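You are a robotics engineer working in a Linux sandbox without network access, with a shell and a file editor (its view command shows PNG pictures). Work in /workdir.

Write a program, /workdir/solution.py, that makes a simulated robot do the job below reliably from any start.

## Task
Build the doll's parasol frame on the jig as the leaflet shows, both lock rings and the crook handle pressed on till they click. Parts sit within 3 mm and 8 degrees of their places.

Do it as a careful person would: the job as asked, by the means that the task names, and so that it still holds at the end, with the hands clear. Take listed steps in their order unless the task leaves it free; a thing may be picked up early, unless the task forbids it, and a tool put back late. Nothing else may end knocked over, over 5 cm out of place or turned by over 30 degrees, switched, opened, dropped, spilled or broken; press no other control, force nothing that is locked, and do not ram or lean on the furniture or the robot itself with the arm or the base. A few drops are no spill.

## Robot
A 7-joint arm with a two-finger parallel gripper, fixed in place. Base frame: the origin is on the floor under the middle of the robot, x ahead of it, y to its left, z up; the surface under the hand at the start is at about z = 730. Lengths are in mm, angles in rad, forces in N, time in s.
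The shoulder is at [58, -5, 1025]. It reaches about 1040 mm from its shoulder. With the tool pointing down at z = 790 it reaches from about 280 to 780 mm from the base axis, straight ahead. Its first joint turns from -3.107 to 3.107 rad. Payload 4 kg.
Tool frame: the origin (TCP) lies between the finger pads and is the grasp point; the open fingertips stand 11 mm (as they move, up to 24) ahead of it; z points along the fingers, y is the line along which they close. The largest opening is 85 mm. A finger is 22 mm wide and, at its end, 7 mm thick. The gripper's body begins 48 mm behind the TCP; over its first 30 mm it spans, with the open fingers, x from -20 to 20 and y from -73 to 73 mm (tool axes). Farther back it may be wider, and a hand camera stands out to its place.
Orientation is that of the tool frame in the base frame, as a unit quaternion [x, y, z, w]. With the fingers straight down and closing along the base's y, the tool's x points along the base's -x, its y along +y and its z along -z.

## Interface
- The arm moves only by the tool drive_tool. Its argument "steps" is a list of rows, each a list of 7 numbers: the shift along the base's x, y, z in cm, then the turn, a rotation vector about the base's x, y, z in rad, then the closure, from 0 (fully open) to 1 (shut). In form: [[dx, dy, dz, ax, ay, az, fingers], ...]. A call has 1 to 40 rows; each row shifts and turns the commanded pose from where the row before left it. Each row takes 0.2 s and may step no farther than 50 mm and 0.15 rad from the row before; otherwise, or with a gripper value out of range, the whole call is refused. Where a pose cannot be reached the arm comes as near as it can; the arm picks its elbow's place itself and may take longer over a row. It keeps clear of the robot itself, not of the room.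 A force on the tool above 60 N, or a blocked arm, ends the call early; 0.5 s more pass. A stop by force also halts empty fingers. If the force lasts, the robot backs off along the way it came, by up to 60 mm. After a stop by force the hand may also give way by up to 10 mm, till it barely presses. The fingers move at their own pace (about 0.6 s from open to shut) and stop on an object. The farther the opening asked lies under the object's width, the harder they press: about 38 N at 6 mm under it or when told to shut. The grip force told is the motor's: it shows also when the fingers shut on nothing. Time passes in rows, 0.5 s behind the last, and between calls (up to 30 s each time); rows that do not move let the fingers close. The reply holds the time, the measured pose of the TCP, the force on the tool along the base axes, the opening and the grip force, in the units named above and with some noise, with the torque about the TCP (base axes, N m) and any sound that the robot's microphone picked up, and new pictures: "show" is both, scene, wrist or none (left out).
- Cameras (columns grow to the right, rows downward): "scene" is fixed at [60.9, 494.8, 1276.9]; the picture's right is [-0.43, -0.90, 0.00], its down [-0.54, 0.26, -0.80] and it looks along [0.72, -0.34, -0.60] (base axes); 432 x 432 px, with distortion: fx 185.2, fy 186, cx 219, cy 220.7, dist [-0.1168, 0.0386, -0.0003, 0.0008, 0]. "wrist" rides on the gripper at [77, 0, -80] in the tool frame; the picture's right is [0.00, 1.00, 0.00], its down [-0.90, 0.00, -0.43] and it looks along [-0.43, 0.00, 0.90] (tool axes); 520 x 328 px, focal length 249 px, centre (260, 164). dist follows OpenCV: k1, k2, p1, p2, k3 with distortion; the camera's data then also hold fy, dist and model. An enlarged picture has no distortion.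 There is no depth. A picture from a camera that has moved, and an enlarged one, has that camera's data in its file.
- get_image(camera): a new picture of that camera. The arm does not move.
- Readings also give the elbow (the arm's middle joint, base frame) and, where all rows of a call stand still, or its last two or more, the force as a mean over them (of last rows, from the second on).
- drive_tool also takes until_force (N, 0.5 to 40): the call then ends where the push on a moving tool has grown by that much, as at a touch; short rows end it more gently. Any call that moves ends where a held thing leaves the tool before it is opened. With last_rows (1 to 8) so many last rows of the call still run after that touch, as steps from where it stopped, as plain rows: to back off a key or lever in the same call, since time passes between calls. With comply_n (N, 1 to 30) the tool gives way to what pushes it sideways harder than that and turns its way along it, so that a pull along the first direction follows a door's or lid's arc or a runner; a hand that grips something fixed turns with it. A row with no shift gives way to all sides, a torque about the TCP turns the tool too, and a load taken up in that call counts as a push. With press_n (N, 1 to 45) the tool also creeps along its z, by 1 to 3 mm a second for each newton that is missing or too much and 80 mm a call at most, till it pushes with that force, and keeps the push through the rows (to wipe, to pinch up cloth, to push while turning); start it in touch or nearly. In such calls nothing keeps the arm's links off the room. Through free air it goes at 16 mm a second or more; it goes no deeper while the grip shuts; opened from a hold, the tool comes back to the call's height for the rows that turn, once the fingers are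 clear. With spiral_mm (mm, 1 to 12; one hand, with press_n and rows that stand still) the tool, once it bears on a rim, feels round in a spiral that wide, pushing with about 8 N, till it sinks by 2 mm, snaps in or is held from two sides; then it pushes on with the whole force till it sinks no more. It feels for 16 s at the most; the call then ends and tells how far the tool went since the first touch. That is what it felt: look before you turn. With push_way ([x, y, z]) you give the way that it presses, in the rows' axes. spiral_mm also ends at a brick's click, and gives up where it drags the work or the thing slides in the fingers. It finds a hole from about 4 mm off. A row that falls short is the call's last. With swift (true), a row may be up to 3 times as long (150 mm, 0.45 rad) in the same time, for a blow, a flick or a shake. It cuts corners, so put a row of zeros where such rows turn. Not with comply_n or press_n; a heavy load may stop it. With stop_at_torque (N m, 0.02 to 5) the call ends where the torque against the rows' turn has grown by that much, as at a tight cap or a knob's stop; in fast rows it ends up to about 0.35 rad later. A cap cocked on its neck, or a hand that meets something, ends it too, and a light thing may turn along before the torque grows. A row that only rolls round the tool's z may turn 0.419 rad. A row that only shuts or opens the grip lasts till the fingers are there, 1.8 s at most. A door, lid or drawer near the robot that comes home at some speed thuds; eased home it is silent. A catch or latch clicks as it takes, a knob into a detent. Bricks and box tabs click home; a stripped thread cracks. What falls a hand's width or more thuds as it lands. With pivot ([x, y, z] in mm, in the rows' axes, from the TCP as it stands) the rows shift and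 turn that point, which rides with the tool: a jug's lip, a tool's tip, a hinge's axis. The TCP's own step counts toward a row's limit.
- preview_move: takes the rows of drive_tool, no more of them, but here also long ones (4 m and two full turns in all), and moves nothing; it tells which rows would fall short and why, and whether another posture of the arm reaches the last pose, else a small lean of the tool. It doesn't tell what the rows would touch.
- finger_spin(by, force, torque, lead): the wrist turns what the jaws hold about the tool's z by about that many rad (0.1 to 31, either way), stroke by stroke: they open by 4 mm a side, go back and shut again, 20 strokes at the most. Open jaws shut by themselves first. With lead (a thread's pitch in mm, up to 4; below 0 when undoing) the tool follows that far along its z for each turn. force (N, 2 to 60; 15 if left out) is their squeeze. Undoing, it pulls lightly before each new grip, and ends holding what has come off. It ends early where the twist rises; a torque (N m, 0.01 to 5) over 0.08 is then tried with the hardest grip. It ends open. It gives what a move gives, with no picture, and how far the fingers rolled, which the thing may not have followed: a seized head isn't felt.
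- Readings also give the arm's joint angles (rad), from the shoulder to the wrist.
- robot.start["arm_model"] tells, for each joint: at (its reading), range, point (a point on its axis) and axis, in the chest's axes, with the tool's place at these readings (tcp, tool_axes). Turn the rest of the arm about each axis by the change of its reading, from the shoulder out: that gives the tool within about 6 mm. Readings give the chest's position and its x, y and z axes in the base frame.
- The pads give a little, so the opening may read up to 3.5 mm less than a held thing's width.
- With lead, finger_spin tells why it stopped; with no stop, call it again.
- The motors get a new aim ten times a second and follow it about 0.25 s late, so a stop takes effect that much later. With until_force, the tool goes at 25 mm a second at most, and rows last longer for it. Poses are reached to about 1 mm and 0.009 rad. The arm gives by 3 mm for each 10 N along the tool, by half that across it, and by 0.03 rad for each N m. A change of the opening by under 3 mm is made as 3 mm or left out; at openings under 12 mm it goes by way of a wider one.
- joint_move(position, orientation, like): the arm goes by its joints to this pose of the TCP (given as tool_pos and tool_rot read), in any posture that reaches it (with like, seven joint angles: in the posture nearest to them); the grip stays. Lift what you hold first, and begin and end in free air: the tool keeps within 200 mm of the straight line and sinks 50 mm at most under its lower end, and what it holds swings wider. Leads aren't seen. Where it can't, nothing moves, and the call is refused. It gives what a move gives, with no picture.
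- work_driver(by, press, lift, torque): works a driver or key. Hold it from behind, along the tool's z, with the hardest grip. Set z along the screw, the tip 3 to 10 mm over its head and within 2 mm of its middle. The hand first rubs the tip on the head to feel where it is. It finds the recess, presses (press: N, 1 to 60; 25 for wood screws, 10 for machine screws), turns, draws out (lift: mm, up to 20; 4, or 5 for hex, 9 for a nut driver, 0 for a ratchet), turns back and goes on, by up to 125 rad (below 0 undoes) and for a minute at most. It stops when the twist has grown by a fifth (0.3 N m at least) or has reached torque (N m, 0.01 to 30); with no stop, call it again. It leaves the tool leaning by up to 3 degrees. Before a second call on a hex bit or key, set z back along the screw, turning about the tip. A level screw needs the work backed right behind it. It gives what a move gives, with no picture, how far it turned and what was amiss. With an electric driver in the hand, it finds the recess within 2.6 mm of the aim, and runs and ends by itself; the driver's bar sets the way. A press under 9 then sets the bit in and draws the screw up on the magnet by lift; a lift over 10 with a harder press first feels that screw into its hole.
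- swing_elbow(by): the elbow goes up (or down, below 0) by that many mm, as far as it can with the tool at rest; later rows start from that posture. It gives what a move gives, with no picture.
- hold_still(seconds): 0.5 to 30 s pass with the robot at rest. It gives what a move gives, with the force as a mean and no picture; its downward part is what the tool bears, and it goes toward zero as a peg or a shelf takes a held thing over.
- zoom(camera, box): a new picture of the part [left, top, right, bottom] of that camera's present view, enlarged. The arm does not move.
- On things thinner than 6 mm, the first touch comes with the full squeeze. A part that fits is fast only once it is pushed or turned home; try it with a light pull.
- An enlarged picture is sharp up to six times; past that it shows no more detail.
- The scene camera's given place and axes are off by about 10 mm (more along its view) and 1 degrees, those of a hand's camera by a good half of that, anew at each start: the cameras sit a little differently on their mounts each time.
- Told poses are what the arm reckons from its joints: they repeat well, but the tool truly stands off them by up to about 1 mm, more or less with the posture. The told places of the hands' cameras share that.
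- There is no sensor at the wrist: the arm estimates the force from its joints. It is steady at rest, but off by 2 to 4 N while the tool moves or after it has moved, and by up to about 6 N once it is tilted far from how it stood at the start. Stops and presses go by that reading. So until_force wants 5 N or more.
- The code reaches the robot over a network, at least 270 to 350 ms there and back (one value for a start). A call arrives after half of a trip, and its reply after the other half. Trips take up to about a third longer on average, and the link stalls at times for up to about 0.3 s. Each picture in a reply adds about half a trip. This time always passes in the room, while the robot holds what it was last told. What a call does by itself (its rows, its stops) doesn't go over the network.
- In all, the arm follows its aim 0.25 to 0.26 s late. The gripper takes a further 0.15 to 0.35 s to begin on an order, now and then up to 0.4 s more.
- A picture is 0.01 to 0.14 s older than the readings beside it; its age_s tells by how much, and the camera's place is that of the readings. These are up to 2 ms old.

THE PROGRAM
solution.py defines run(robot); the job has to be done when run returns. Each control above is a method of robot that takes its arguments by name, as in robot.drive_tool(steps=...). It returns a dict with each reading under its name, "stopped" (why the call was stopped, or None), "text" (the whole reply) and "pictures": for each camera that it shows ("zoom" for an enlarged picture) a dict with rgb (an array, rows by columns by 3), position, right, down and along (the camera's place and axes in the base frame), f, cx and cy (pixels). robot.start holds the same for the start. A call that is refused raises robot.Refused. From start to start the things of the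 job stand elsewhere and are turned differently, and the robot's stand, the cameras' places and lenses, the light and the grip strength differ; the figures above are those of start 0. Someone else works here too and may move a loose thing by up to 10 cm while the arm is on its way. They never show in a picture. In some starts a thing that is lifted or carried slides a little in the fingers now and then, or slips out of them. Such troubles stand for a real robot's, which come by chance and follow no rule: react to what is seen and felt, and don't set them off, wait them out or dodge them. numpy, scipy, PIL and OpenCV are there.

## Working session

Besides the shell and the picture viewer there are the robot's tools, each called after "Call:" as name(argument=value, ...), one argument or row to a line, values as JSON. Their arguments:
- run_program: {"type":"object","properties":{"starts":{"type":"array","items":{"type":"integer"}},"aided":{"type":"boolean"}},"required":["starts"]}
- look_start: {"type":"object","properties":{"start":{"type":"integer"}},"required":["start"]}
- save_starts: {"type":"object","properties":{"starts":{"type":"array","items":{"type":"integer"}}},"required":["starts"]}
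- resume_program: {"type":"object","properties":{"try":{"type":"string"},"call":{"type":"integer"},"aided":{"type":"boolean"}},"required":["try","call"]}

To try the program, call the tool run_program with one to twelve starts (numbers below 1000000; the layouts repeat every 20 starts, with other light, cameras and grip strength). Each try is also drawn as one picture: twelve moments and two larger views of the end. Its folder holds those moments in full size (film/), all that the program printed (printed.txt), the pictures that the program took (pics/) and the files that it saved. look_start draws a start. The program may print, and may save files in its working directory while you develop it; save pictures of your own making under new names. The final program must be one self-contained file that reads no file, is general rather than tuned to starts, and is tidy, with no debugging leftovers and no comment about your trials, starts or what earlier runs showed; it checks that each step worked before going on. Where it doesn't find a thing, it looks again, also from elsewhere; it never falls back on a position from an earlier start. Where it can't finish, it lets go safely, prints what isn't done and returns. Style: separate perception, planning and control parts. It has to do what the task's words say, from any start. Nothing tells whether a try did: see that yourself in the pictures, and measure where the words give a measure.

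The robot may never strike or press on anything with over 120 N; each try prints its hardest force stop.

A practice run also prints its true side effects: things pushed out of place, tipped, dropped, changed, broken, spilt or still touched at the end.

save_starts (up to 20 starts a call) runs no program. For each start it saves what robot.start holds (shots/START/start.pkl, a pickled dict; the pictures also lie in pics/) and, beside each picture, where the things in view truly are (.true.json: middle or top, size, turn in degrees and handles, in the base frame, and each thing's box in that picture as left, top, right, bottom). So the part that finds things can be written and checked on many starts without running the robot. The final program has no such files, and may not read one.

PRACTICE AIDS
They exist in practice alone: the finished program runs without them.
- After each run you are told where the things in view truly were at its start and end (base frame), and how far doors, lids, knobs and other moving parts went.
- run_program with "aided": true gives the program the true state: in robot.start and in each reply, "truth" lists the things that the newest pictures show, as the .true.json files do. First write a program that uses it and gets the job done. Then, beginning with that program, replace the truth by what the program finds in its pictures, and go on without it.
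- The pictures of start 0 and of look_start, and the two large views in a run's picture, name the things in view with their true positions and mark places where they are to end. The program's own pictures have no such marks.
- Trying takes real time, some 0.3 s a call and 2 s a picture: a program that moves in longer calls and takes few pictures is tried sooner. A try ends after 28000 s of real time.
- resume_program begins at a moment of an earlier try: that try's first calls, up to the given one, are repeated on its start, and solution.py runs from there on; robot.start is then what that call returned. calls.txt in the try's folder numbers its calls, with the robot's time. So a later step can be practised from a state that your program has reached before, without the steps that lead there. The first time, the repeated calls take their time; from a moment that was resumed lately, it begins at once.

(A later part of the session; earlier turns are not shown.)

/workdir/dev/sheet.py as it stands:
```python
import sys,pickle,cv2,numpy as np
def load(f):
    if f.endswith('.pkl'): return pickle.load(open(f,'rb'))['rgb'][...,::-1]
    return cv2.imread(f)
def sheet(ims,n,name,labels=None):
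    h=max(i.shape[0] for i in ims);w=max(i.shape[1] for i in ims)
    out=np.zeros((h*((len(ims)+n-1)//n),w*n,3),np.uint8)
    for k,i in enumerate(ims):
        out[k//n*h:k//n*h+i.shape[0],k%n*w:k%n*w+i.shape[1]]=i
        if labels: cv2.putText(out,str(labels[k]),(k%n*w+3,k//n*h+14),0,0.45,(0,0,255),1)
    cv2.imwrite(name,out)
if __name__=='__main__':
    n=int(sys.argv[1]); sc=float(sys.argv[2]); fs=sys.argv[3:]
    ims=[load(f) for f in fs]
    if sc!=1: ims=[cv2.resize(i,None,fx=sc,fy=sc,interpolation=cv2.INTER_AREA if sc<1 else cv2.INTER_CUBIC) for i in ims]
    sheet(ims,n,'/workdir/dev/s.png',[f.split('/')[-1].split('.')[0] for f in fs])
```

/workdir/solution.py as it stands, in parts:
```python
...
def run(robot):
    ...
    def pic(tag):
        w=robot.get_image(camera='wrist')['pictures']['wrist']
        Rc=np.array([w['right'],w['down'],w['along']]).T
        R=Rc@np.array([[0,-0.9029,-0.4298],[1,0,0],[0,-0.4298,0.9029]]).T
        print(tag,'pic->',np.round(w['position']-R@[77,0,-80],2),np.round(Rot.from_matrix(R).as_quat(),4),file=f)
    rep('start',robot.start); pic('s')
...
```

```bash
cd /workdir
mkdir -p src; cat > src/00_geometry.py <<'E'
"""Builds the doll's parasol frame on its jig.

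The file has five parts: geometry, models of the things, perception, planning and control;
the job at its end puts them together. Lengths are in mm, angles in rad, forces in N.
Poses are 4 x 4 matrices in the base frame unless their name says otherwise.
"""
import itertools
from dataclasses import dataclass, field

import cv2
import numpy as np
from scipy.spatial import ConvexHull
from scipy.spatial.transform import Rotation

# ======================================================================================
# Geometry
# ======================================================================================

DEG = np.pi / 180
SIXTH = np.pi / 3
UP = np.array([0.0, 0.0, 1.0])


def shift(x=0.0, y=0.0, z=0.0):
    pose = np.eye(4)
    pose[:3, 3] = x, y, z
    return pose


def turn(vector):
    pose = np.eye(4)
    pose[:3, :3] = cv2.Rodrigues(np.asarray(vector, float))[0]
    return pose


def turn_x(angle):
    return turn([angle, 0, 0])


def turn_y(angle):
    return turn([0, angle, 0])


def turn_z(angle):
    return turn([0, 0, angle])


def inverse(pose):
    result = np.eye(4)
    result[:3, :3] = pose[:3, :3].T
    result[:3, 3] = -pose[:3, :3].T @ pose[:3, 3]
    return result


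def apply(pose, points):
    return np.asarray(points, float) @ pose[:3, :3].T + pose[:3, 3]


def rotation_vector(matrix):
    return Rotation.from_matrix(matrix[:3, :3]).as_rotvec()


def nudged(pose, twist):
    """The pose moved along and turned about its own axes."""
    return pose @ shift(*twist[:3]) @ turn(twist[3:])


def twist_between(start, end):
    step = inverse(start) @ end
    return np.r_[step[:3, 3], rotation_vector(step)]


def gap(first, second):
    """Distance and angle between two poses."""
    twist = twist_between(first, second)
    return norm(twist[:3]), norm(twist[3:])


def raised(pose, height):
    return shift(z=height) @ pose


def norm(vectors):
    return np.linalg.norm(vectors, axis=-1)


def unit(vectors):
    return vectors / np.maximum(norm(vectors), 1e-9)[..., None]


def wrap(angle, period=2 * np.pi):
    return (angle + period / 2) % period - period / 2


def bearing(vector):
    return np.arctan2(vector[1], vector[0])


def heading(angle):
    return np.array([np.cos(angle), np.sin(angle), 0.0])


def yaw_of(pose):
    return bearing(pose[:3, 0])


def tilt_of(pose):
    return np.arccos(np.clip(pose[2, 2], -1, 1))


def level_pose(place, yaw):
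    return shift(*place) @ turn_z(yaw)


def swing(start, end):
    """The shortest turn that takes one direction to another."""
    axis = np.cross(start, end)
    if norm(axis) < 1e-9:
        axis = 1e-12 * np.cross(start, [0.6, 0.64, 0.48])
    return turn(axis / norm(axis) * np.arctan2(norm(axis), start @ end))


def circle(radius, z=0.0, count=48, phase=0.0):
    angles = phase + np.arange(count) * 2 * np.pi / count
    return np.c_[radius * np.cos(angles), radius * np.sin(angles), np.full(count, z)]


def rounded(corners, radius, steps=4):
    """A convex counter-clockwise outline with its corners rounded."""
    corners, outline = np.asarray(corners, float), []
    for before, corner, after in zip(np.roll(corners, 1, 0), corners, np.roll(corners, -1, 0)):
        first = bearing(corner - before) - np.pi / 2
        sweep = wrap(bearing(after - corner) - np.pi / 2 - first)
        centre = corner - heading(first + sweep / 2)[:2] * radius / np.cos(sweep / 2)
        outline += [centre + radius * heading(first + sweep * k / steps)[:2] for k in range(steps + 1)]
    return np.array(outline)


def rectangle(half_x, half_y):
    return np.array([[half_x, -half_y], [half_x, half_y], [-half_x, half_y], [-half_x, -half_y]], float)


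class Shape:
    """A rigid thing: its sharp edges, its round sides and the convex solids that fill it."""

    def __init__(self):
        self.edges = np.zeros((0, 2, 3))
        self.barrels = np.zeros((0, 8))
        self.solids = []
        self._packed = None

    def loop(self, points):
        self.edges = np.concatenate([self.edges, np.stack([points, np.roll(points, -1, 0)], 1)])
        return self

    def solid(self, points, edges=True):
        """Adds the convex hull of the points."""
        points = np.asarray(points, float)
        hull = ConvexHull(points)
        _, distinct = np.unique(np.round(hull.equations, 3) + 0.0, axis=0, return_index=True)
        self.solids.append((hull.equations[distinct], points[hull.vertices]))
        if edges:
            pairs = {tuple(sorted(np.delete(face, k)))
                     for face, plane, neighbours in zip(hull.simplices, hull.equations, hull.neighbors)
                     for k, other in enumerate(neighbours) if plane[:3] @ hull.equations[other, :3] < 0.93}
            self.edges = np.concatenate([self.edges, points[np.array(sorted(pairs))]])
        return self

    def prism(self, outline, bottom, top, edges=True):
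        return self.solid([[x, y, z] for z in (bottom, top) for x, y in np.asarray(outline)[:, :2]], edges)

    def box(self, xs, ys, zs, edges=True):
        return self.solid(list(itertools.product(xs, ys, zs)), edges)

    def barrel(self, start, end, radius, end_radius=None):
        """Adds a round side, whose outline depends on where it is seen from."""
        row = np.r_[start, end, radius, radius if end_radius is None else end_radius]
        self.barrels = np.vstack([self.barrels, row])
        return self

    def turned(self, profile, bore=()):
        """Adds a body of revolution about z; profile and bore list (radius, z) from below."""
        for radius, z in (*profile, *bore):
            self.loop(circle(radius, z))
        for (r0, z0), (r1, z1) in zip(profile, profile[1:]):
            if z1 - z0 > 2:
                self.barrel([0, 0, z0], [0, 0, z1], r0, r1)
        if not bore:
            return self.solid(np.vstack([circle(r, z, 12) for r, z in profile]), False)
        for k in range(8):
            ring = [circle(r, z, 16)[[2 * k, 2 * k + 1, (2 * k + 2) % 16]] for r, z in profile]
            ring += [circle(r / np.cos(np.pi / 8), z, 8)[[k, (k + 1) % 8]] for r, z in bore]
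            self.solid(np.vstack(ring), False)
        return self

    def add(self, other, pose):
        self.edges = np.concatenate([self.edges, apply(pose, other.edges)])
        ends = [apply(pose, other.barrels[:, k:k + 3]) for k in (0, 3)]
        self.barrels = np.vstack([self.barrels, np.c_[ends[0], ends[1], other.barrels[:, 6:]]])
        self.solids += [(planes @ inverse(pose), apply(pose, corners)) for planes, corners in other.solids]
        return self

    def outline(self, eye):
        """All edges, with the sides of the barrels as they are seen from the eye."""
        start, end, radii = self.barrels[:, :3], self.barrels[:, 3:6], self.barrels[:, 6:]
        axis = unit(end - start)
        towards = eye - start
        towards = towards - axis * np.sum(towards * axis, 1, keepdims=True)
        cosine = np.minimum(radii[:, 0] / np.maximum(norm(towards), 1e-6), 1)[:, None]
        front, side = unit(towards) * cosine, np.cross(axis, unit(towards)) * np.sqrt(1 - cosine ** 2)
        sides = [np.stack([start + out * radii[:, :1], end + out * radii[:, 1:]], 1)
                 for out in (front + side, front - side)]
        return np.concatenate([self.edges, *sides])

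    @property
    def corners(self):
        return np.vstack([corners for _, corners in self.solids])

    @property
    def spheres(self):
        """Middles and radii of spheres round the solids."""
        if self._packed is None:
            middles = np.array([(c.min(0) + c.max(0)) / 2 for _, c in self.solids])
            self._packed = middles, np.array([norm(c - m).max() for (_, c), m in zip(self.solids, middles)])
        return self._packed

    def hides(self, points, eye, margin=-0.12):
        """Which of the points this shape, grown by the margin, hides from the eye."""
        hidden = np.zeros(len(points), bool)
        if not self.solids or not len(points):
            return hidden
        rays = eye - points
        middles, radii = self.spheres
        offsets = middles[:, None] - points
        along = np.clip(np.sum(offsets * rays, 2) / np.sum(rays * rays, 1), 0, 1)
        near = norm(offsets - along[..., None] * rays) < radii[:, None] + max(margin, 0)
        for k in np.flatnonzero(near.any(1)):
            which = np.flatnonzero(near[k] & ~hidden)
            planes = self.solids[k][0]
            height = points[which] @ planes[:, :3].T + planes[:, 3] - margin
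            rate = rays[which] @ planes[:, :3].T
            crossing = -height / np.where(np.abs(rate) < 1e-9, 1e-9, rate)
            enter = np.where(rate <= -1e-9, crossing, 0).max(1, initial=0)
            leave = np.where(rate > -1e-9, crossing, 1).min(1, initial=1)
            hidden[which] = enter < leave
        return hidden

    def clearance(self, points, limit):
        """For each point, a lower bound of its distance from the shape, up to the limit."""
        result = np.full(len(points), float(limit))
        middles, radii = self.spheres
        near = norm(middles[:, None] - points) < radii[:, None] + limit
        for k in np.flatnonzero(near.any(1)):
            planes, which = self.solids[k][0], np.flatnonzero(near[k])
            result[which] = np.minimum(result[which], (points[which] @ planes[:, :3].T + planes[:, 3]).max(1))
        return result
E
cat > src/20_fitting.py <<'E'


# ======================================================================================
# Perception: pictures and the fitting of shapes to them
# ======================================================================================

NOMINAL_MOUNT = np.array([[0, -0.9029, -0.4298, 77.0], [1, 0, 0, 0], [0, -0.4298, 0.9029, -80.0], [0, 0, 0, 1]])
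NOMINAL_MOUNT[:3, :3] = Rotation.from_matrix(NOMINAL_MOUNT[:3, :3]).as_matrix()


@dataclass(eq=False)
class Body:
    """A shape at a pose. In a fit it may stray from that pose by `slack`, along and about its axes."""
    shape: Shape
    pose: np.ndarray
    slack: tuple = (0,) * 6
    in_hand: bool = False
    score: float = 0.0
    spread: np.ndarray = None


class View:
    """A picture without distortion, with the camera that took it."""

    def __init__(self, picture, mount=None, opening=85.0):
        self.focal, self.centre = picture["f"], np.array([picture["cx"], picture["cy"]], float)
        self.rgb = np.ascontiguousarray(picture["rgb"])
        if picture.get("dist") is not None and np.any(picture["dist"]):
            lens = np.array([[self.focal, 0, self.centre[0]], [0, picture.get("fy", self.focal), self.centre[1]], [0, 0, 1]])
            ideal = lens.copy()
            ideal[1, 1] = self.focal
            self.rgb = cv2.undistort(self.rgb, lens, np.asarray(picture["dist"], float), None, ideal)
        self.size = np.array(self.rgb.shape[1::-1])
        told = shift(*picture["position"])
        told[:3, :3] = Rotation.from_matrix(np.c_[picture["right"], picture["down"], picture["along"]]).as_matrix()
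        self.mount = mount
        self.tool = told if mount is None else told @ inverse(NOMINAL_MOUNT)
        self.fingers = None if mount is None else Body(hand_shape(round(opening)), np.eye(4), in_hand=True)
        self.tone = cv2.GaussianBlur(np.sqrt(self.rgb.astype(np.float32) + 6), (0, 0), 0.8)
        self.noise = 0.02 + float(np.median(norm(np.diff(self.tone[::4], axis=1))))
        self._slopes = {}

    @property
    def camera(self):
        return self.tool if self.mount is None else self.tool @ self.mount.pose

    @property
    def eye(self):
        return self.camera[:3, 3]

    def pose_of(self, body):
        return self.tool @ body.pose if body.in_hand else body.pose

    def project(self, points):
        local = apply(inverse(self.camera), points)
        return self.centre + self.focal * local[..., :2] / np.maximum(local[..., 2:], 1.0) - PIXEL_MIDDLE

    def rays(self, pixels):
        flat = (np.asarray(pixels, float) + PIXEL_MIDDLE - self.centre) / self.focal
        return unit(np.concatenate([flat, np.ones_like(flat[..., :1])], -1) @ self.camera[:3, :3].T)

    def on_level(self, pixels, z):
        rays = self.rays(pixels)
        return self.eye + rays * (z - self.eye[2]) / np.minimum(rays[..., 2:], -1e-3)

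    def scale_at(self, point):
        """Pixels for each mm at that point."""
        return self.focal / max(apply(inverse(self.camera), point)[2], 20.0)

    def frames(self, pixels, border=2):
        return np.all((pixels >= border) & (pixels <= self.size - 1 - border), -1)

    def hidden(self, points, bodies, margin=0.4):
        """Which points the fingers or the given bodies hide."""
        hidden = np.zeros(len(points), bool)
        for body in [*bodies, self.fingers]:
            if body is not None:
                back = inverse(self.pose_of(body))
                grown = FINGER_MARGIN if body is self.fingers else margin
                hidden |= body.shape.hides(apply(back, points), apply(back, self.eye), grown)
        return hidden

    def edge_samples(self, body, others=(), spacing=5.0, border=2):
        """Points on the body's visible edges (own frame), their pixels and the edges' normals there."""
        pose = self.pose_of(body)
        eye = apply(inverse(pose), self.eye)
        edges = body.shape.outline(eye)
        lengths = norm(np.diff(self.project(apply(pose, edges)), axis=1)[:, 0])
        ends = np.cumsum(np.minimum(lengths, 1500))
        marks = np.arange(spacing / 2, ends[-1], spacing)
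        which = np.searchsorted(ends, marks)
        part = 1 - (ends[which] - marks) / np.minimum(lengths[which], 1500)
        along = edges[which, 1] - edges[which, 0]
        points = edges[which, 0] + part[:, None] * along
        pixels = self.project(apply(pose, points))
        keep = np.flatnonzero(self.frames(pixels, border))
        keep = keep[~body.shape.hides(points[keep], eye)]
        keep = keep[~self.hidden(apply(pose, points[keep]), [other for other in others if other is not body], -0.12)]
        tangents = unit(self.project(apply(pose, points[keep] + 0.01 * unit(along[keep]))) - pixels[keep])
        return points[keep], pixels[keep], tangents[:, ::-1] * [1, -1]

    def steps(self, pixels, normals, reach):
        """The brightness or colour steps along each normal: their offsets and their strengths (0 to 1)."""
        offsets = np.arange(-reach - 2, reach + 3, dtype=np.float32)
        profile = 0
        for aside in (-1.5, 0, 1.5):
            start = pixels + aside * normals[:, ::-1] * [1, -1]
            grid = (start[:, None] + offsets[None, :, None] * normals[:, None]).astype(np.float32)
            profile = profile + cv2.remap(self.tone, grid, None, cv2.INTER_LINEAR, borderMode=cv2.BORDER_REPLICATE)
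        slope = norm(profile[:, 2:] - profile[:, :-2]) / 6
        before, middle, after = slope[:, :-2], slope[:, 1:-1], slope[:, 2:]
        peak = (middle >= before) & (middle > after)
        where = offsets[2:-2] + 0.5 * (before - after) / np.minimum(before - 2 * middle + after, -1e-6) * peak
        strength = peak * middle ** 2 / (middle ** 2 + (3 * self.noise) ** 2) * (middle > 1.2 * self.noise)
        best = np.argsort(-middle * peak, 1)[:, :6]
        return np.take_along_axis(where, best, 1), np.take_along_axis(strength, best, 1)

    def slope_maps(self, shrink):
        """For eight directions, how well an edge across that direction shows near each pixel of the shrunk picture."""
        if shrink not in self._slopes:
            tone = cv2.resize(self.tone, None, fx=1 / shrink, fy=1 / shrink, interpolation=cv2.INTER_AREA)
            dx, dy = cv2.Scharr(tone, -1, 1, 0) / 32, cv2.Scharr(tone, -1, 0, 1) / 32
            xx, yy, xy = (dx * dx).sum(2), (dy * dy).sum(2), (dx * dy).sum(2)
            strength = (xx + yy) / (xx + yy + (0.25 + self.noise) ** 2)
            angle = 0.5 * np.arctan2(2 * xy, xx - yy)
            maps = [strength * np.cos(angle - k * np.pi / 8) ** 8 for k in range(8)]
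            maps = [cv2.GaussianBlur(m.astype(np.float32), (0, 0), 0.7) for m in maps]
            self._slopes[shrink] = np.array(maps) - 0.7 * np.mean(maps, 0)
        return self._slopes[shrink]


PIXEL_MIDDLE = 0.5
FINGER_MARGIN = 1.0
SAMPLES_PER_VIEW = 60


def pixel_rates(view, body, points, normals):
    """How far the samples move along their normals as the body, the camera's mount and the tool are nudged."""
    to_camera = inverse(view.camera) @ view.pose_of(body)
    local = apply(to_camera, points)
    across = np.c_[normals, -np.sum(normals * local[:, :2], 1) / local[:, 2]] * view.focal / local[:, 2:]
    own = across @ to_camera[:3, :3]
    return np.c_[own, np.cross(points, own)], -np.c_[across, np.cross(local, across)]


def fit(views, bodies, others=(), reach=8.0, mount_slack=None, wobble=0.0, finest=1.0):
    """Moves the bodies until their edges lie on those in the pictures, and scores each from 0 to 1.

    reach is how far off (pixels) they may be at first. With mount_slack the hand camera's mount is
    fitted too; with wobble (mm) each picture may have been taken that far from its told place.
    """
    mount = views[0].mount
    movers = [*bodies, *([mount] if mount_slack is not None else [])]
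    slack = np.concatenate([body.slack for body in bodies] + [mount_slack] * (mount_slack is not None)
                           + [np.r_[[wobble] * 3, [wobble / 600] * 3]] * len(views))
    free = slack > 0
    origins, told = [mover.pose for mover in movers], [view.tool for view in views]
    total = np.zeros(len(slack))
    rounds = max(int(np.ceil(np.log2(max(reach / finest, 1)))), 1)
    normal = np.eye(free.sum())
    for width in [*np.geomspace(reach / 1.5, finest, rounds + 1), finest]:
        rates, places, strengths, shares, owners = [], [], [], [], []
        for v, view in enumerate(views):
            for b, body in enumerate(bodies):
                points, pixels, normals = view.edge_samples(body, [*others, *bodies], 4.0 + width)
                if not len(points):
                    continue
                rate = np.zeros((len(points), len(slack)))
                rate[:, 6 * b:6 * b + 6], by_camera = pixel_rates(view, body, points, normals)
                if mount_slack is not None:
                    rate[:, 6 * len(bodies):6 * len(movers)] = by_camera
                if not body.in_hand:
                    rate[:, 6 * (len(movers) + v):6 * (len(movers) + v + 1)] = by_camera
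                where, strength = view.steps(pixels, normals, int(2.5 * width) + 1)
                rates.append(rate[:, free] * slack[free])
                places.append(where)
                strengths.append(strength)
                shares.append(np.full(len(points), min(1.0, SAMPLES_PER_VIEW / len(points))))
                owners.append(np.full(len(points), b))
        if not rates:
            for body in bodies:
                body.score, body.spread = 0.0, np.array(body.slack, float)
            break
        rates, places, strengths, shares, owners = map(np.concatenate, (rates, places, strengths, shares, owners))
        step, so_far = np.zeros(free.sum()), total[free] / slack[free]
        for _ in range(8):
            likeness = strengths * np.exp(-0.5 * ((places - (rates @ step)[:, None]) / width) ** 2)
            support = likeness.sum(1)
            aim = (likeness * places).sum(1) / np.maximum(support, 1e-9)
            weight = shares * support / (support + 0.25) / (0.6 * width) ** 2
            normal = rates.T @ (rates * weight[:, None]) + np.eye(len(step))
            step = np.linalg.solve(normal, rates.T @ (weight * aim) - so_far)
        total[free] += step * slack[free]
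        for k, (mover, origin) in enumerate(zip(movers, origins)):
            mover.pose = nudged(origin, total[6 * k:6 * k + 6])
        if wobble:
            for k, (view, tool) in enumerate(zip(views, told), len(movers)):
                view.tool = nudged(tool @ mount.pose, total[6 * k:6 * k + 6]) @ inverse(mount.pose)
        spread = np.zeros(len(slack))
        spread[free] = np.sqrt(np.diag(np.linalg.inv(normal))) * slack[free]
        for b, body in enumerate(bodies):
            mine = owners == b
            body.score = float(likeness[mine].max(1).sum() / (mine.sum() + 5))
            body.spread = spread[6 * b:6 * b + 6]
    for view, tool in zip(views, told):
        view.tool = tool
    return total[6 * len(movers):].reshape(-1, 6)
E
cat > dev/devlib.py <<'E'
import sys,glob,pickle,json,os
sys.path.insert(0,'/workdir/dev')
from sheet import sheet
_src=''
for _f in sorted(glob.glob('/workdir/src/*.py')):
    exec(compile(open(_f).read(),_f,'exec'),globals())
np.set_printoptions(precision=2,suppress=True,linewidth=170)
def load_view(f,mount,opening=None):
    if f.endswith('.pkl'):
        d=pickle.load(open(f,'rb'))
    else:
        d=json.load(open(f[:-4]+'.json')); d['rgb']=cv2.imread(f)[...,::-1]
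    v=View(d,mount,opening if opening is not None else d.get('width',85)); v.raw=d; v.name=os.path.basename(f)[:-4]
    return v
def overlay(v,bodies,others=(),scale=1,spacing=4,gamma=0.75,crop=None):
    im=(255*(v.rgb[...,::-1]/255.)**gamma).astype(np.uint8)
    im=cv2.resize(im,None,fx=scale,fy=scale,interpolation=cv2.INTER_CUBIC); allpx=[]
    for b in bodies:
        pts,px,n=v.edge_samples(b,[*bodies,*others],spacing)
        if not len(pts): continue
        allpx.append(px)
        w,s=v.steps(px,n,3); ok=(s*np.exp(-0.5*w**2)).max(1)>0.3
        for p,o in zip(px,ok):
            q=np.round((p+0.5)*scale-0.5).astype(int)
            im[max(q[1],0):q[1]+1+(scale>1),max(q[0],0):q[0]+1+(scale>1)]=(0,255,0) if o else (255,0,255)
    if crop and allpx:
        c=(np.vstack(allpx).min(0)+np.vstack(allpx).max(0))/2*scale; h=np.array(crop)//2
        c=np.clip(c,h,np.maximum(np.array(im.shape[1::-1])-h,h)).astype(int); im=im[c[1]-h[1]:c[1]+h[1],c[0]-h[0]:c[0]+h[0]]
    return im
E
cat > dev/dims.py <<'E'
from devlib import *
def fitdims(views,make,dims,body,free,widths=(8,5,3,2,1.5,1,1),mount_slack=None,wobble=0.3,others=(),dslack=3.):
    """joint fit of dims, pose, mount, per-view offsets"""
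    mount=views[0].mount; d0=dict(dims); origin=body.pose.copy(); m0=mount.pose.copy(); told=[v.tool for v in views]
    slack=np.r_[body.slack,mount_slack if mount_slack is not None else np.zeros(6),np.tile([wobble]*3+[wobble/600]*3,len(views)),[dslack]*len(free)]
    fr=slack>0; total=np.zeros(len(slack)); nd=len(free)
    for width in widths:
        body.shape=make(**dims); pert=[make(**{**dims,k:dims[k]+1e-3}) for k in free]
        Rs=[];W=[];S=[];H=[]
        for vi,v in enumerate(views):
            pts,px,n=v.edge_samples(body,others,3+width/2)
            if not len(pts): continue
            eye=apply(inverse(v.pose_of(body)),v.eye); E=body.shape.outline(eye)
            A=E[:,0];D=E[:,1]-A; t=np.clip(np.einsum('nek,ek->ne',pts[:,None]-A,D)/np.maximum((D*D).sum(1),1e-9),0,1)
            idx=norm(A+t[...,None]*D-pts[:,None]).argmin(1); t=t[np.arange(len(pts)),idx]
            r=np.zeros((len(pts),len(slack))); rb,rc=pixel_rates(v,body,pts,n); r[:,:6]=rb; r[:,6:12]=rc; r[:,12+6*vi:18+6*vi]=rc
            for k,s in enumerate(pert):
                E2=s.outline(eye)
                if E2.shape!=E.shape: continue
                dp=((E2[idx,0]-E[idx,0])*(1-t[:,None])+(E2[idx,1]-E[idx,1])*t[:,None])/1e-3
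                dp[norm(dp)>10]=0
                r[:,len(slack)-nd+k]=(rb[:,:3]*dp).sum(1)
            w,s=v.steps(px,n,int(2.5*width)+1); Rs.append(r[:,fr]*slack[fr]);W.append(w);S.append(s);H.append(np.full(len(w),min(1,150/len(w))))
        Rs,W,S,H=map(np.concatenate,(Rs,W,S,H)); step=np.zeros(fr.sum()); sf=total[fr]/slack[fr]
        for _ in range(10):
            L=S*np.exp(-0.5*((W-(Rs@step)[:,None])/width)**2); su=L.sum(1); aim=(L*W).sum(1)/np.maximum(su,1e-9)
            wt=H*su/(su+.25)/(0.6*width)**2; N=Rs.T@(Rs*wt[:,None])+np.eye(len(step)); step=np.linalg.solve(N,Rs.T@(wt*aim)-sf)
        total[fr]+=step*slack[fr]; body.pose=nudged(origin,total[:6]); mount.pose=nudged(m0,total[6:12])
        for vi,v in enumerate(views): v.tool=nudged(told[vi]@mount.pose,total[12+6*vi:18+6*vi])@inverse(mount.pose)
        for k,name in enumerate(free): dims[name]=d0[name]+total[len(slack)-nd+k]
    sp=np.zeros(len(slack)); sp[fr]=np.sqrt(np.diag(np.linalg.inv(N)))*slack[fr]
    body.shape=make(**dims)
    print('score %.2f'%L.max(1).mean(),'pos',body.pose[:3,3],'rot',rotation_vector(body.pose)/DEG,' '.join('%s=%.2f(%.2f)'%(k,dims[k],s) for k,s in zip(free,sp[len(sp)-nd:])))
    return total[12:12+6*len(views)].reshape(-1,6)
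E
cat > src/10_models.py <<'E'


def hand_shape(opening):
    return None
E
cat > dev/m1.py <<'E'
from dims import *
import devlib
def hand(opening):
    s=Shape(); tip=11+13.5*(1-(opening/85)**2.5)
    for sg in (1,-1): s.box((-11,11),(sg*opening/2,sg*(opening/2+8)),(tip-38,tip),False); s.box((-19,19),(sg*opening/2+sg*2,sg*(opening/2+25)),(-60,tip-36),False)
    return s
devlib.hand_shape=hand
def jig(R=165,cr=20,t=12,dr=45,dz=21,dc=1.5,kr=8,kz=27,af=8,sz=170,tr=3,tz=200,tc=1,fr=135,ft=5,fw=12,fz=38,fs=3.2,fo=6,ftop=48):
    s=Shape().prism(rounded(circle(R,0,6)[:,:2],cr),0,t)
    s.turned([(dr,t),(dr,dz-dc),(dr-dc,dz)]).turned([(kr,dz),(kr,kz)]).prism(circle(af/2/np.cos(np.pi/6),0,6,np.pi/6),kz,sz).turned([(tr,sz),(tr,tz-tc),(tr-tc,tz)])
    f=Shape().box((fr-ft,fr+ft),(-fw,fw),(t,fz))
    for g in (1,-1): f.solid([[x,g*y,z] for x in (fr-ft,fr+ft) for y,z in ((fs,fz),(fw,fz),(fw,ftop),(fo,ftop))])
    for k in range(6): s.add(f,turn_z(k*SIXTH))
    return s
if __name__=='__main__':
    import inspect
    dims={k:v.default for k,v in inspect.signature(jig).parameters.items()}
    mount=Body(None,NOMINAL_MOUNT.copy())
    D='runs/008_start10/'
    V=[load_view(D+f'jig{k}.pkl',mount) for k in range(5)]
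    b=Body(jig(),level_pose([552,170,730],-90*DEG),(3,3,0,0,0,.02))
    fitdims(V,jig,dims,b,['R','dr','fr','fw','fz','ftop','dz'],widths=(8,6,4,3,2,1.5,1,1),mount_slack=[5,5,5,.01,.01,.01])
    print(twist_between(NOMINAL_MOUNT,mount.pose)*[1,1,1,57,57,57])
    V2=[load_view(D+f'{k}.pkl',mount) for k in ('stick0','stick1','foot0','fork0','fork1','fork2')]
    sheet([overlay(v,[b]) for v in V[1:4]+V2],3,'dev/s.png')
E
python3 dev/m1.py
```

```text
score 0.76 pos [551.41 170.55 730.  ] rot [ -0.    -0.   -90.41] R=167.47(0.39) dr=49.53(0.15) fr=135.18(0.35) fw=11.03(0.08) fz=44.09(0.30) ftop=46.51(0.32) dz=24.30(0.37)
[-2.34 -3.82 -0.82  0.34 -0.22  0.16]
```

View /workdir/dev/s.png

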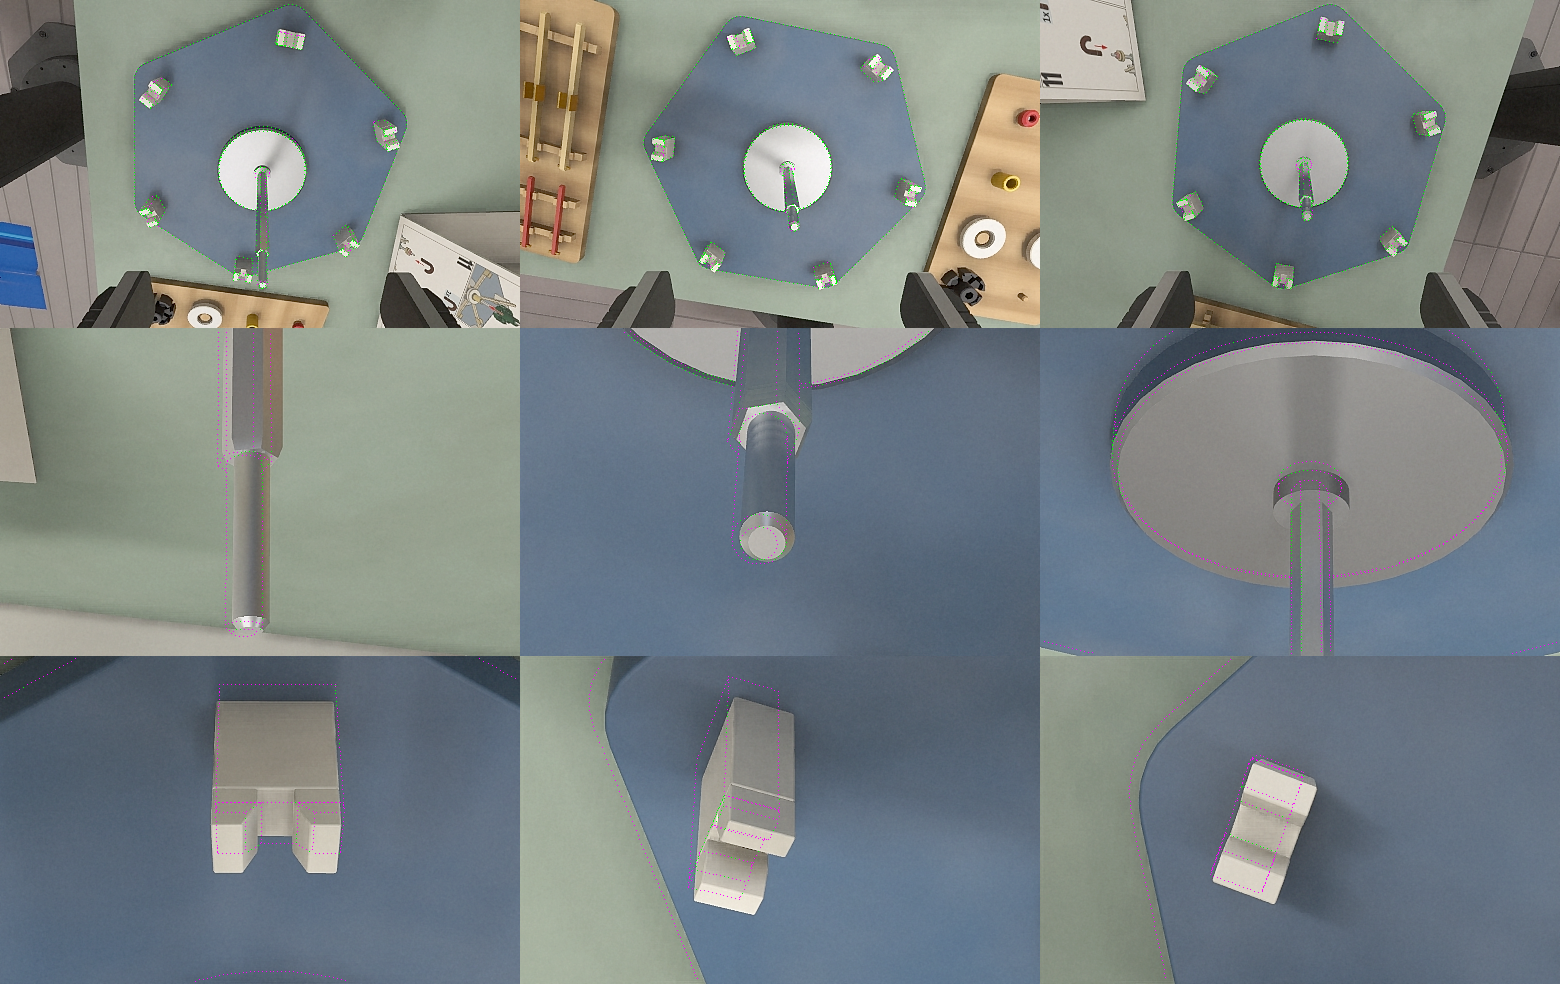

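```bash
cd /workdir; cat > dev/m2.py <<'E'
from m1 import *
import inspect
def defaults(f): return {k:v.default for k,v in inspect.signature(f).parameters.items()}
if __name__=='__main__':
    dims=defaults(jig); dims.update(t=16,dr=50,dz=26,dc=2,kz=32,fw=11,fz=42,ftop=52,fo=5.5)
    mount=Body(None,nudged(NOMINAL_MOUNT,np.array([-2.34,-3.82,-0.82,0.006,-0.004,0.003])))
    D='runs/008_start10/'
    V=[load_view(D+f'jig{k}.pkl',mount) for k in range(5)]
    V2=[load_view(D+f'{k}.pkl',mount) for k in ('stick0','stick1','stick2','foot0','fork0','fork1','fork2')]
    b=Body(jig(),level_pose([552,170,730],-90*DEG),(3,3,0,0,0,.02))
    w=fitdims(V+V2,jig,dims,b,[k for k in dims if k not in('tz',)],widths=(10,8,6,4,3,2,1.5,1,1,1),mount_slack=[5,5,5,.01,.01,.01],wobble=0.5)
    print(twist_between(NOMINAL_MOUNT,mount.pose)*[1,1,1,57,57,57]); print(w*[1,1,1,57,57,57])
    pickle.dump(mount.pose,open('dev/mount10.pkl','wb'))
    sheet([overlay(v,[b],crop=(360,328)) for v in V[1:2]+V2],4,'dev/s.png')
E
python3 dev/m2.py
```

```text
score 0.77 pos [551.45 170.58 730.  ] rot [  0.     0.   -89.77] R=164.88(0.24) cr=19.65(0.30) t=17.98(0.18) dr=49.74(0.09) dz=29.06(0.19) dc=2.00(3.00) kr=4.81(0.14) kz=31.52(0.23) af=9.01(0.03) sz=171.59(0.08) tr=3.02(0.01) tc=0.02(0.02) fr=133.95(0.20) ft=5.94(0.02) fw=10.93(0.03) fz=41.68(0.17) fs=3.06(0.03) fo=5.71(0.02) ftop=50.32(0.17)
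[-3.42 -3.49 -0.47  0.14 -0.01 -0.41]
[[-0.09  0.13 -0.21 -0.04  0.04 -0.01]
 [-0.1   0.19 -0.69 -0.01  0.07  0.01]
 [ 0.55 -0.41 -0.37  0.01  0.02 -0.02]
 [ 0.04 -0.27 -0.52 -0.   -0.   -0.02]
 [-0.3  -0.05 -0.2  -0.03 -0.01 -0.01]
 [-0.37  0.74  0.06 -0.02 -0.01 -0.01]
 [-0.08 -0.    0.02  0.06 -0.    0.  ]
 [ 0.46  0.26  0.12 -0.02  0.01  0.01]
 [ 0.16 -0.16  1.46  0.08  0.02  0.02]
 [ 0.02 -0.21  0.65  0.03 -0.02  0.03]
 [-0.34  0.18 -0.04 -0.04 -0.06 -0.02]
 [ 0.04 -0.39 -0.27 -0.03 -0.05  0.01]]
```

View /workdir/dev/s.png

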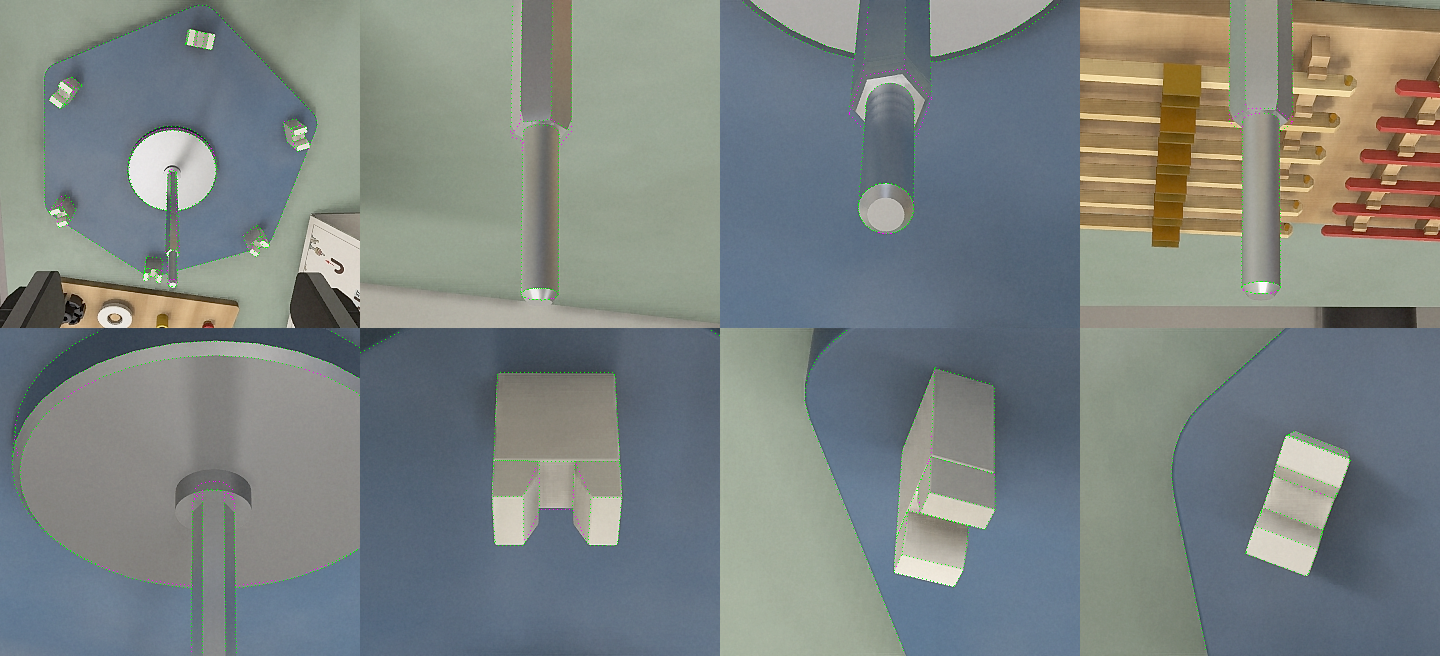

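```bash
cd /workdir; cat > dev/m3.py <<'E'
from m2 import *
mount=Body(None,pickle.load(open('dev/mount10.pkl','rb')))
D='runs/008_start10/';D5='runs/005_start10/';D6='runs/006_start10/'
dims=defaults(jig); dims.update(t=18,dr=50,dz=28,dc=1.6,kz=33,kr=8.5,fw=11,fz=42,ftop=50.5,fo=5.7,af=9,fr=134,ft=6,tc=1.2,sz=170)
V=[load_view(D+f'jig{k}.pkl',mount) for k in range(5)]+[load_view(D6+f'{k}.pkl',mount) for k in ('jig','jigtop','jigside')]
V2=[load_view(D+f'{k}.pkl',mount) for k in ('stick0','stick1','stick2','foot0','fork0','fork1','fork2')]
b=Body(jig(),level_pose([552,170,730],-90*DEG),(3,3,0,0,0,.02))
w=fitdims(V+V2,jig,dims,b,['fr','fz','ftop','dz','t'],widths=(6,4,3,2,1.5),mount_slack=[5,5,5,.01,.01,.01],wobble=0.5)
w=fitdims(V+V2,jig,dims,b,[k for k in dims if k not in('tz',)],widths=(3,3,2,2,1.5,1,1,1),mount_slack=[5,5,5,.01,.01,.01],wobble=0.2,dslack=1)
print(twist_between(NOMINAL_MOUNT,mount.pose)*[1,1,1,57,57,57])
pickle.dump(mount.pose,open('dev/mount10.pkl','wb'))
ims=[overlay(v,[b],crop=(360,328)) for v in V2[:4]]
def hub(top=24,br=10,bc=0.9,af=9.8,w=3.3,xc=24.6,rm=25.5,fz=12,lz=16,li=19,lc=20.5,wc=4.3,bz=0):
    s=Shape().turned([(br,bz),(br,top-bc),(br-bc,top)]).loop(circle(af/2/np.cos(np.pi/6),top,6,np.pi/6))
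    m=turn_z(SIXTH)@np.diag([1,-1,1,1.]); c=heading(SIXTH/2)[:2]; k=np.cos(np.pi/6)
    half=[(np.sqrt(br**2-w*w)-1,w),(xc,w)]
    sec=Shape().prism([*half,rm*c,*apply(m,np.c_[half,[0,0]])[:,:2]],0,fz)
    lip=Shape().solid([(li,w,fz),(xc,w,fz),(*(rm*c),fz),(*(li/k*c),fz),(lc,wc,lz),(xc,wc,lz),(*(rm*c),lz),(*(lc/k*c),lz)])
    sec.add(lip,np.eye(4)).add(lip,m)
    for j in range(6): s.add(sec,turn_z(j*SIXTH))
    return s
for name,files,pos,yaw,top in (('notch',[D5+'notch_top',D5+'notch_obl']+[D+f'notch{k}' for k in range(4)],[442,-73,742],-90,24),('runner',[D5+'runner_top',D5+'runner_obl']+[D+f'runner{k}' for k in range(3)],[533,-241,730],-85,44)):
    V=[load_view(f+'.pkl',mount) for f in files]
    dims=defaults(hub); dims['top']=top
    b=Body(hub(**dims),level_pose(pos,yaw*DEG),(2,2,0.3,0,0,.02))
    fitdims(V,hub,dims,b,[],widths=(10,8,6,4),wobble=0.5)
    fitdims(V,hub,dims,b,[k for k in dims if k!='bz'],widths=(6,6,4,4,3,3,2,1.5,1,1,1),wobble=0.3,dslack=1.5)
    ims+=[overlay(v,[b],crop=(360,328)) for v in V[:2]+V[3:5]]
sheet(ims,4,'dev/s.png')
E
python3 dev/m3.py
```

```text
score 0.81 pos [551.32 170.93 730.  ] rot [  0.     0.   -89.85] fr=134.05(0.04) fz=40.19(0.14) ftop=49.11(0.15) dz=27.52(0.13) t=16.60(0.14)
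score 0.77 pos [551.37 170.84 730.  ] rot [  0.    0.  -89.8] R=165.07(0.13) cr=19.56(0.28) t=16.51(0.12) dr=49.88(0.06) dz=27.66(0.12) dc=1.95(0.03) kr=9.50(0.06) kz=33.69(0.15) af=9.03(0.02) sz=170.28(0.06) tr=3.05(0.01) tc=1.14(0.02) fr=134.04(0.10) ft=5.97(0.01) fw=10.97(0.02) fz=40.29(0.11) fs=3.08(0.02) fo=5.73(0.02) ftop=48.97(0.11)
[-3.23 -4.26  0.13  0.13 -0.02 -0.4 ]
score 0.79 pos [441.5  -71.95 741.6 ] rot [  0.     0.   -89.81] 
score 0.73 pos [441.53 -71.9  742.11] rot [  0.     0.   -89.84] top=23.09(0.07) br=10.55(0.02) bc=-0.00(0.03) af=9.51(0.07) w=3.17(0.01) xc=25.05(0.03) rm=25.50(0.03) fz=14.50(0.06) lz=14.52(0.06) li=20.20(0.03) lc=20.20(0.03) wc=3.10(0.03)
score 0.74 pos [ 532.33 -240.    729.89] rot [  0.     0.   -85.19] 
score 0.66 pos [ 532.5  -240.09  730.06] rot [  0.     0.   -85.27] top=43.11(0.08) br=10.52(0.02) bc=-0.02(0.02) af=9.48(0.07) w=3.17(0.02) xc=25.02(0.04) rm=25.47(0.04) fz=14.52(0.06) lz=14.51(0.06) li=20.17(0.03) lc=20.17(0.03) wc=3.13(0.04)
```

View /workdir/dev/s.png

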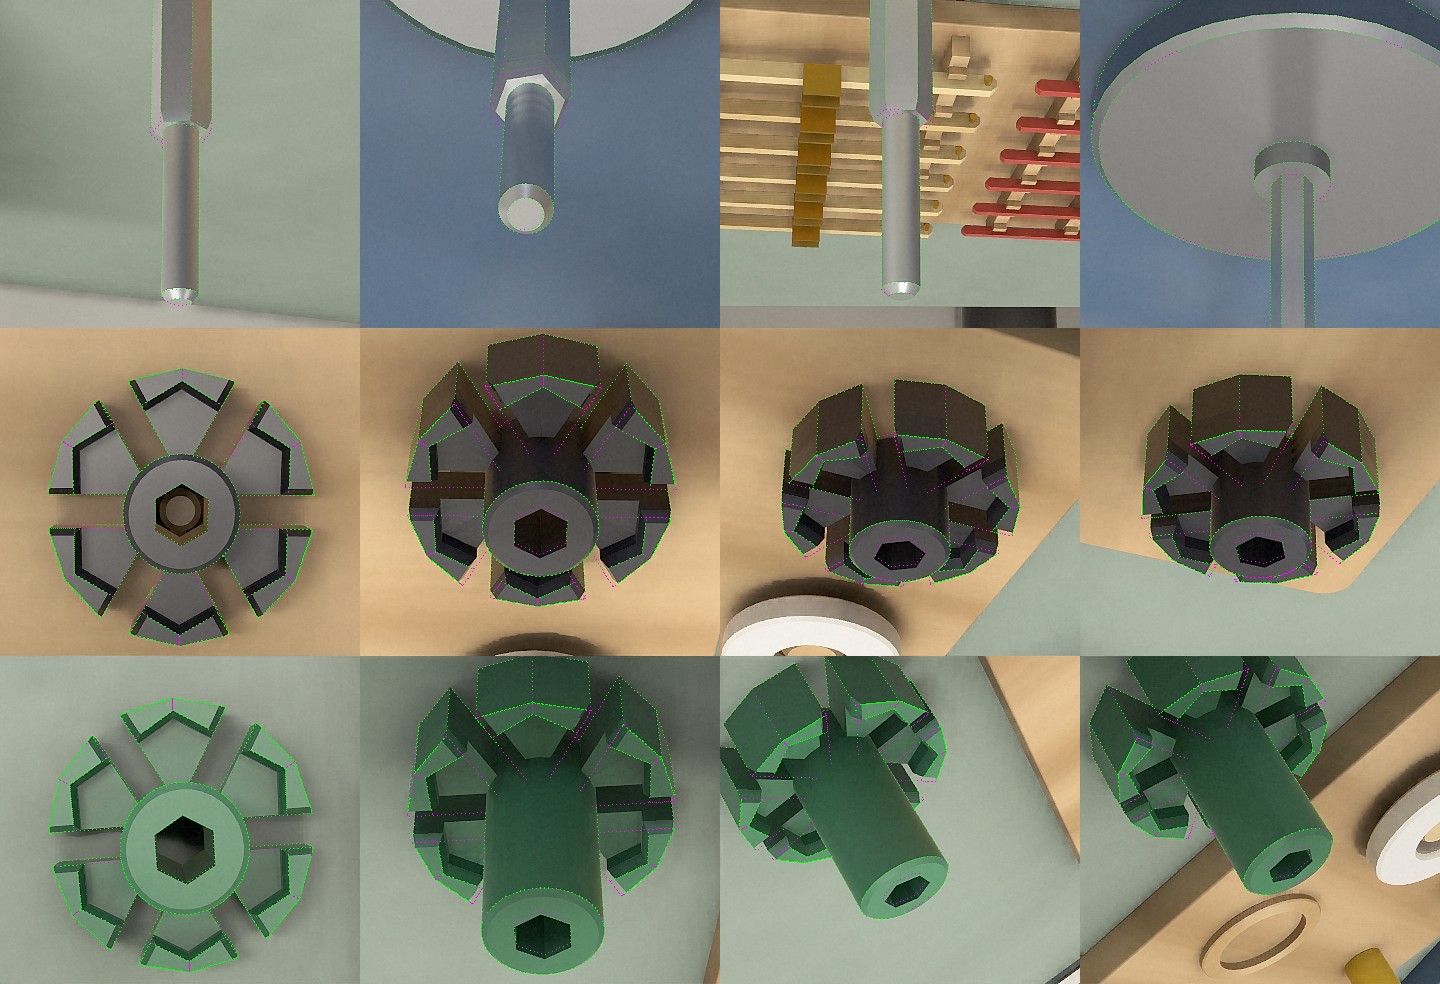

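```bash
cd /workdir; cat > dev/m4.py <<'E'
from m2 import *
mount=Body(None,pickle.load(open('dev/mount10.pkl','rb')))
D='runs/008_start10/';D5='runs/005_start10/';D6='runs/006_start10/'
def hub(top=24,br=10.5,bc=0.9,af=10.0,w=3.17,xc=25.1,rm=25.5,fz=10,lz=14.5,li=18.6,lc=20.2,wc=4.3,mz=12):
    s=Shape().turned([(br,0),(br,top-bc),(br-bc,top)]).loop(circle(af/2/np.cos(np.pi/6),top,6,np.pi/6))
    m=turn_z(SIXTH)@np.diag([1,-1,1,1.]); c=heading(SIXTH/2)[:2]; k=np.cos(np.pi/6)
    half=[(np.sqrt(br**2-w*w)-1,w),(xc,w)]
    sec=Shape().prism([*half,rm*c,*apply(m,np.c_[half,[0,0]])[:,:2]],0,fz)
    xt=xc+(rm*c[0]-xc)*(wc-w)/(rm*c[1]-w)
    lip=Shape().solid([*[(x,y,z) for z in (fz,mz) for x,y in ((li,w),(xc,w),rm*c,li/k*c)],(lc,wc,lz),(xt,wc,lz),(*(rm*c),lz),(*(lc/k*c),lz)])
    sec.add(lip,np.eye(4)).add(lip,m)
    for j in range(6): s.add(sec,turn_z(j*SIXTH))
    return s
if __name__=='__main__':
  ims=[]
  for name,files,pos,yaw,top in (('notch',[D5+'notch_top',D5+'notch_obl']+[D+f'notch{k}' for k in range(4)],[441.5,-72,742],-90,24),('runner',[D5+'runner_top',D5+'runner_obl']+[D+f'runner{k}' for k in range(3)],[532.5,-240,730],-85.2,44)):
    V=[load_view(f+'.pkl',mount) for f in files]
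    dims=defaults(hub); dims['top']=top
    b=Body(hub(**dims),level_pose(pos,yaw*DEG),(2,2,0.3,0,0,.02))
    fitdims(V,hub,dims,b,[],widths=(5,4,3,2),wobble=0.5)
    fitdims(V,hub,dims,b,['fz','mz'],widths=(4,4,3,2),wobble=0.5)
    fitdims(V,hub,dims,b,list(dims),widths=(2,2,1.5,1.5,1,1,1),wobble=0.3,dslack=1.5)
    ims+=[overlay(v,[b],scale=2,crop=(640,640),spacing=5) for v in V[1:2]]
  sheet(ims,2,'dev/s.png')
E
python3 dev/m4.py
```

```text
score 0.75 pos [441.43 -71.95 742.23] rot [  0.     0.   -89.81] 
score 0.76 pos [441.47 -71.95 742.34] rot [  0.     0.   -89.81] fz=9.18(0.06) mz=10.47(0.12)
score 0.78 pos [441.49 -71.96 742.27] rot [  0.     0.   -89.83] top=24.03(0.06) br=10.52(0.02) bc=1.01(0.02) af=9.46(0.05) w=3.17(0.01) xc=25.02(0.03) rm=25.44(0.03) fz=9.02(0.05) lz=14.51(0.05) li=19.19(0.03) lc=20.15(0.03) wc=4.36(0.02) mz=11.95(0.07)
score 0.73 pos [ 532.48 -240.11  730.04] rot [  0.     0.   -85.26] 
score 0.75 pos [ 532.51 -240.09  730.07] rot [  0.     0.   -85.26] fz=9.14(0.06) mz=11.96(0.08)
score 0.76 pos [ 532.51 -240.06  730.08] rot [  0.     0.   -85.26] top=44.04(0.08) br=10.50(0.02) bc=1.00(0.02) af=9.48(0.06) w=3.17(0.01) xc=25.04(0.04) rm=25.45(0.04) fz=9.04(0.06) lz=14.53(0.06) li=19.22(0.03) lc=20.17(0.03) wc=4.36(0.03) mz=12.01(0.07)
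```

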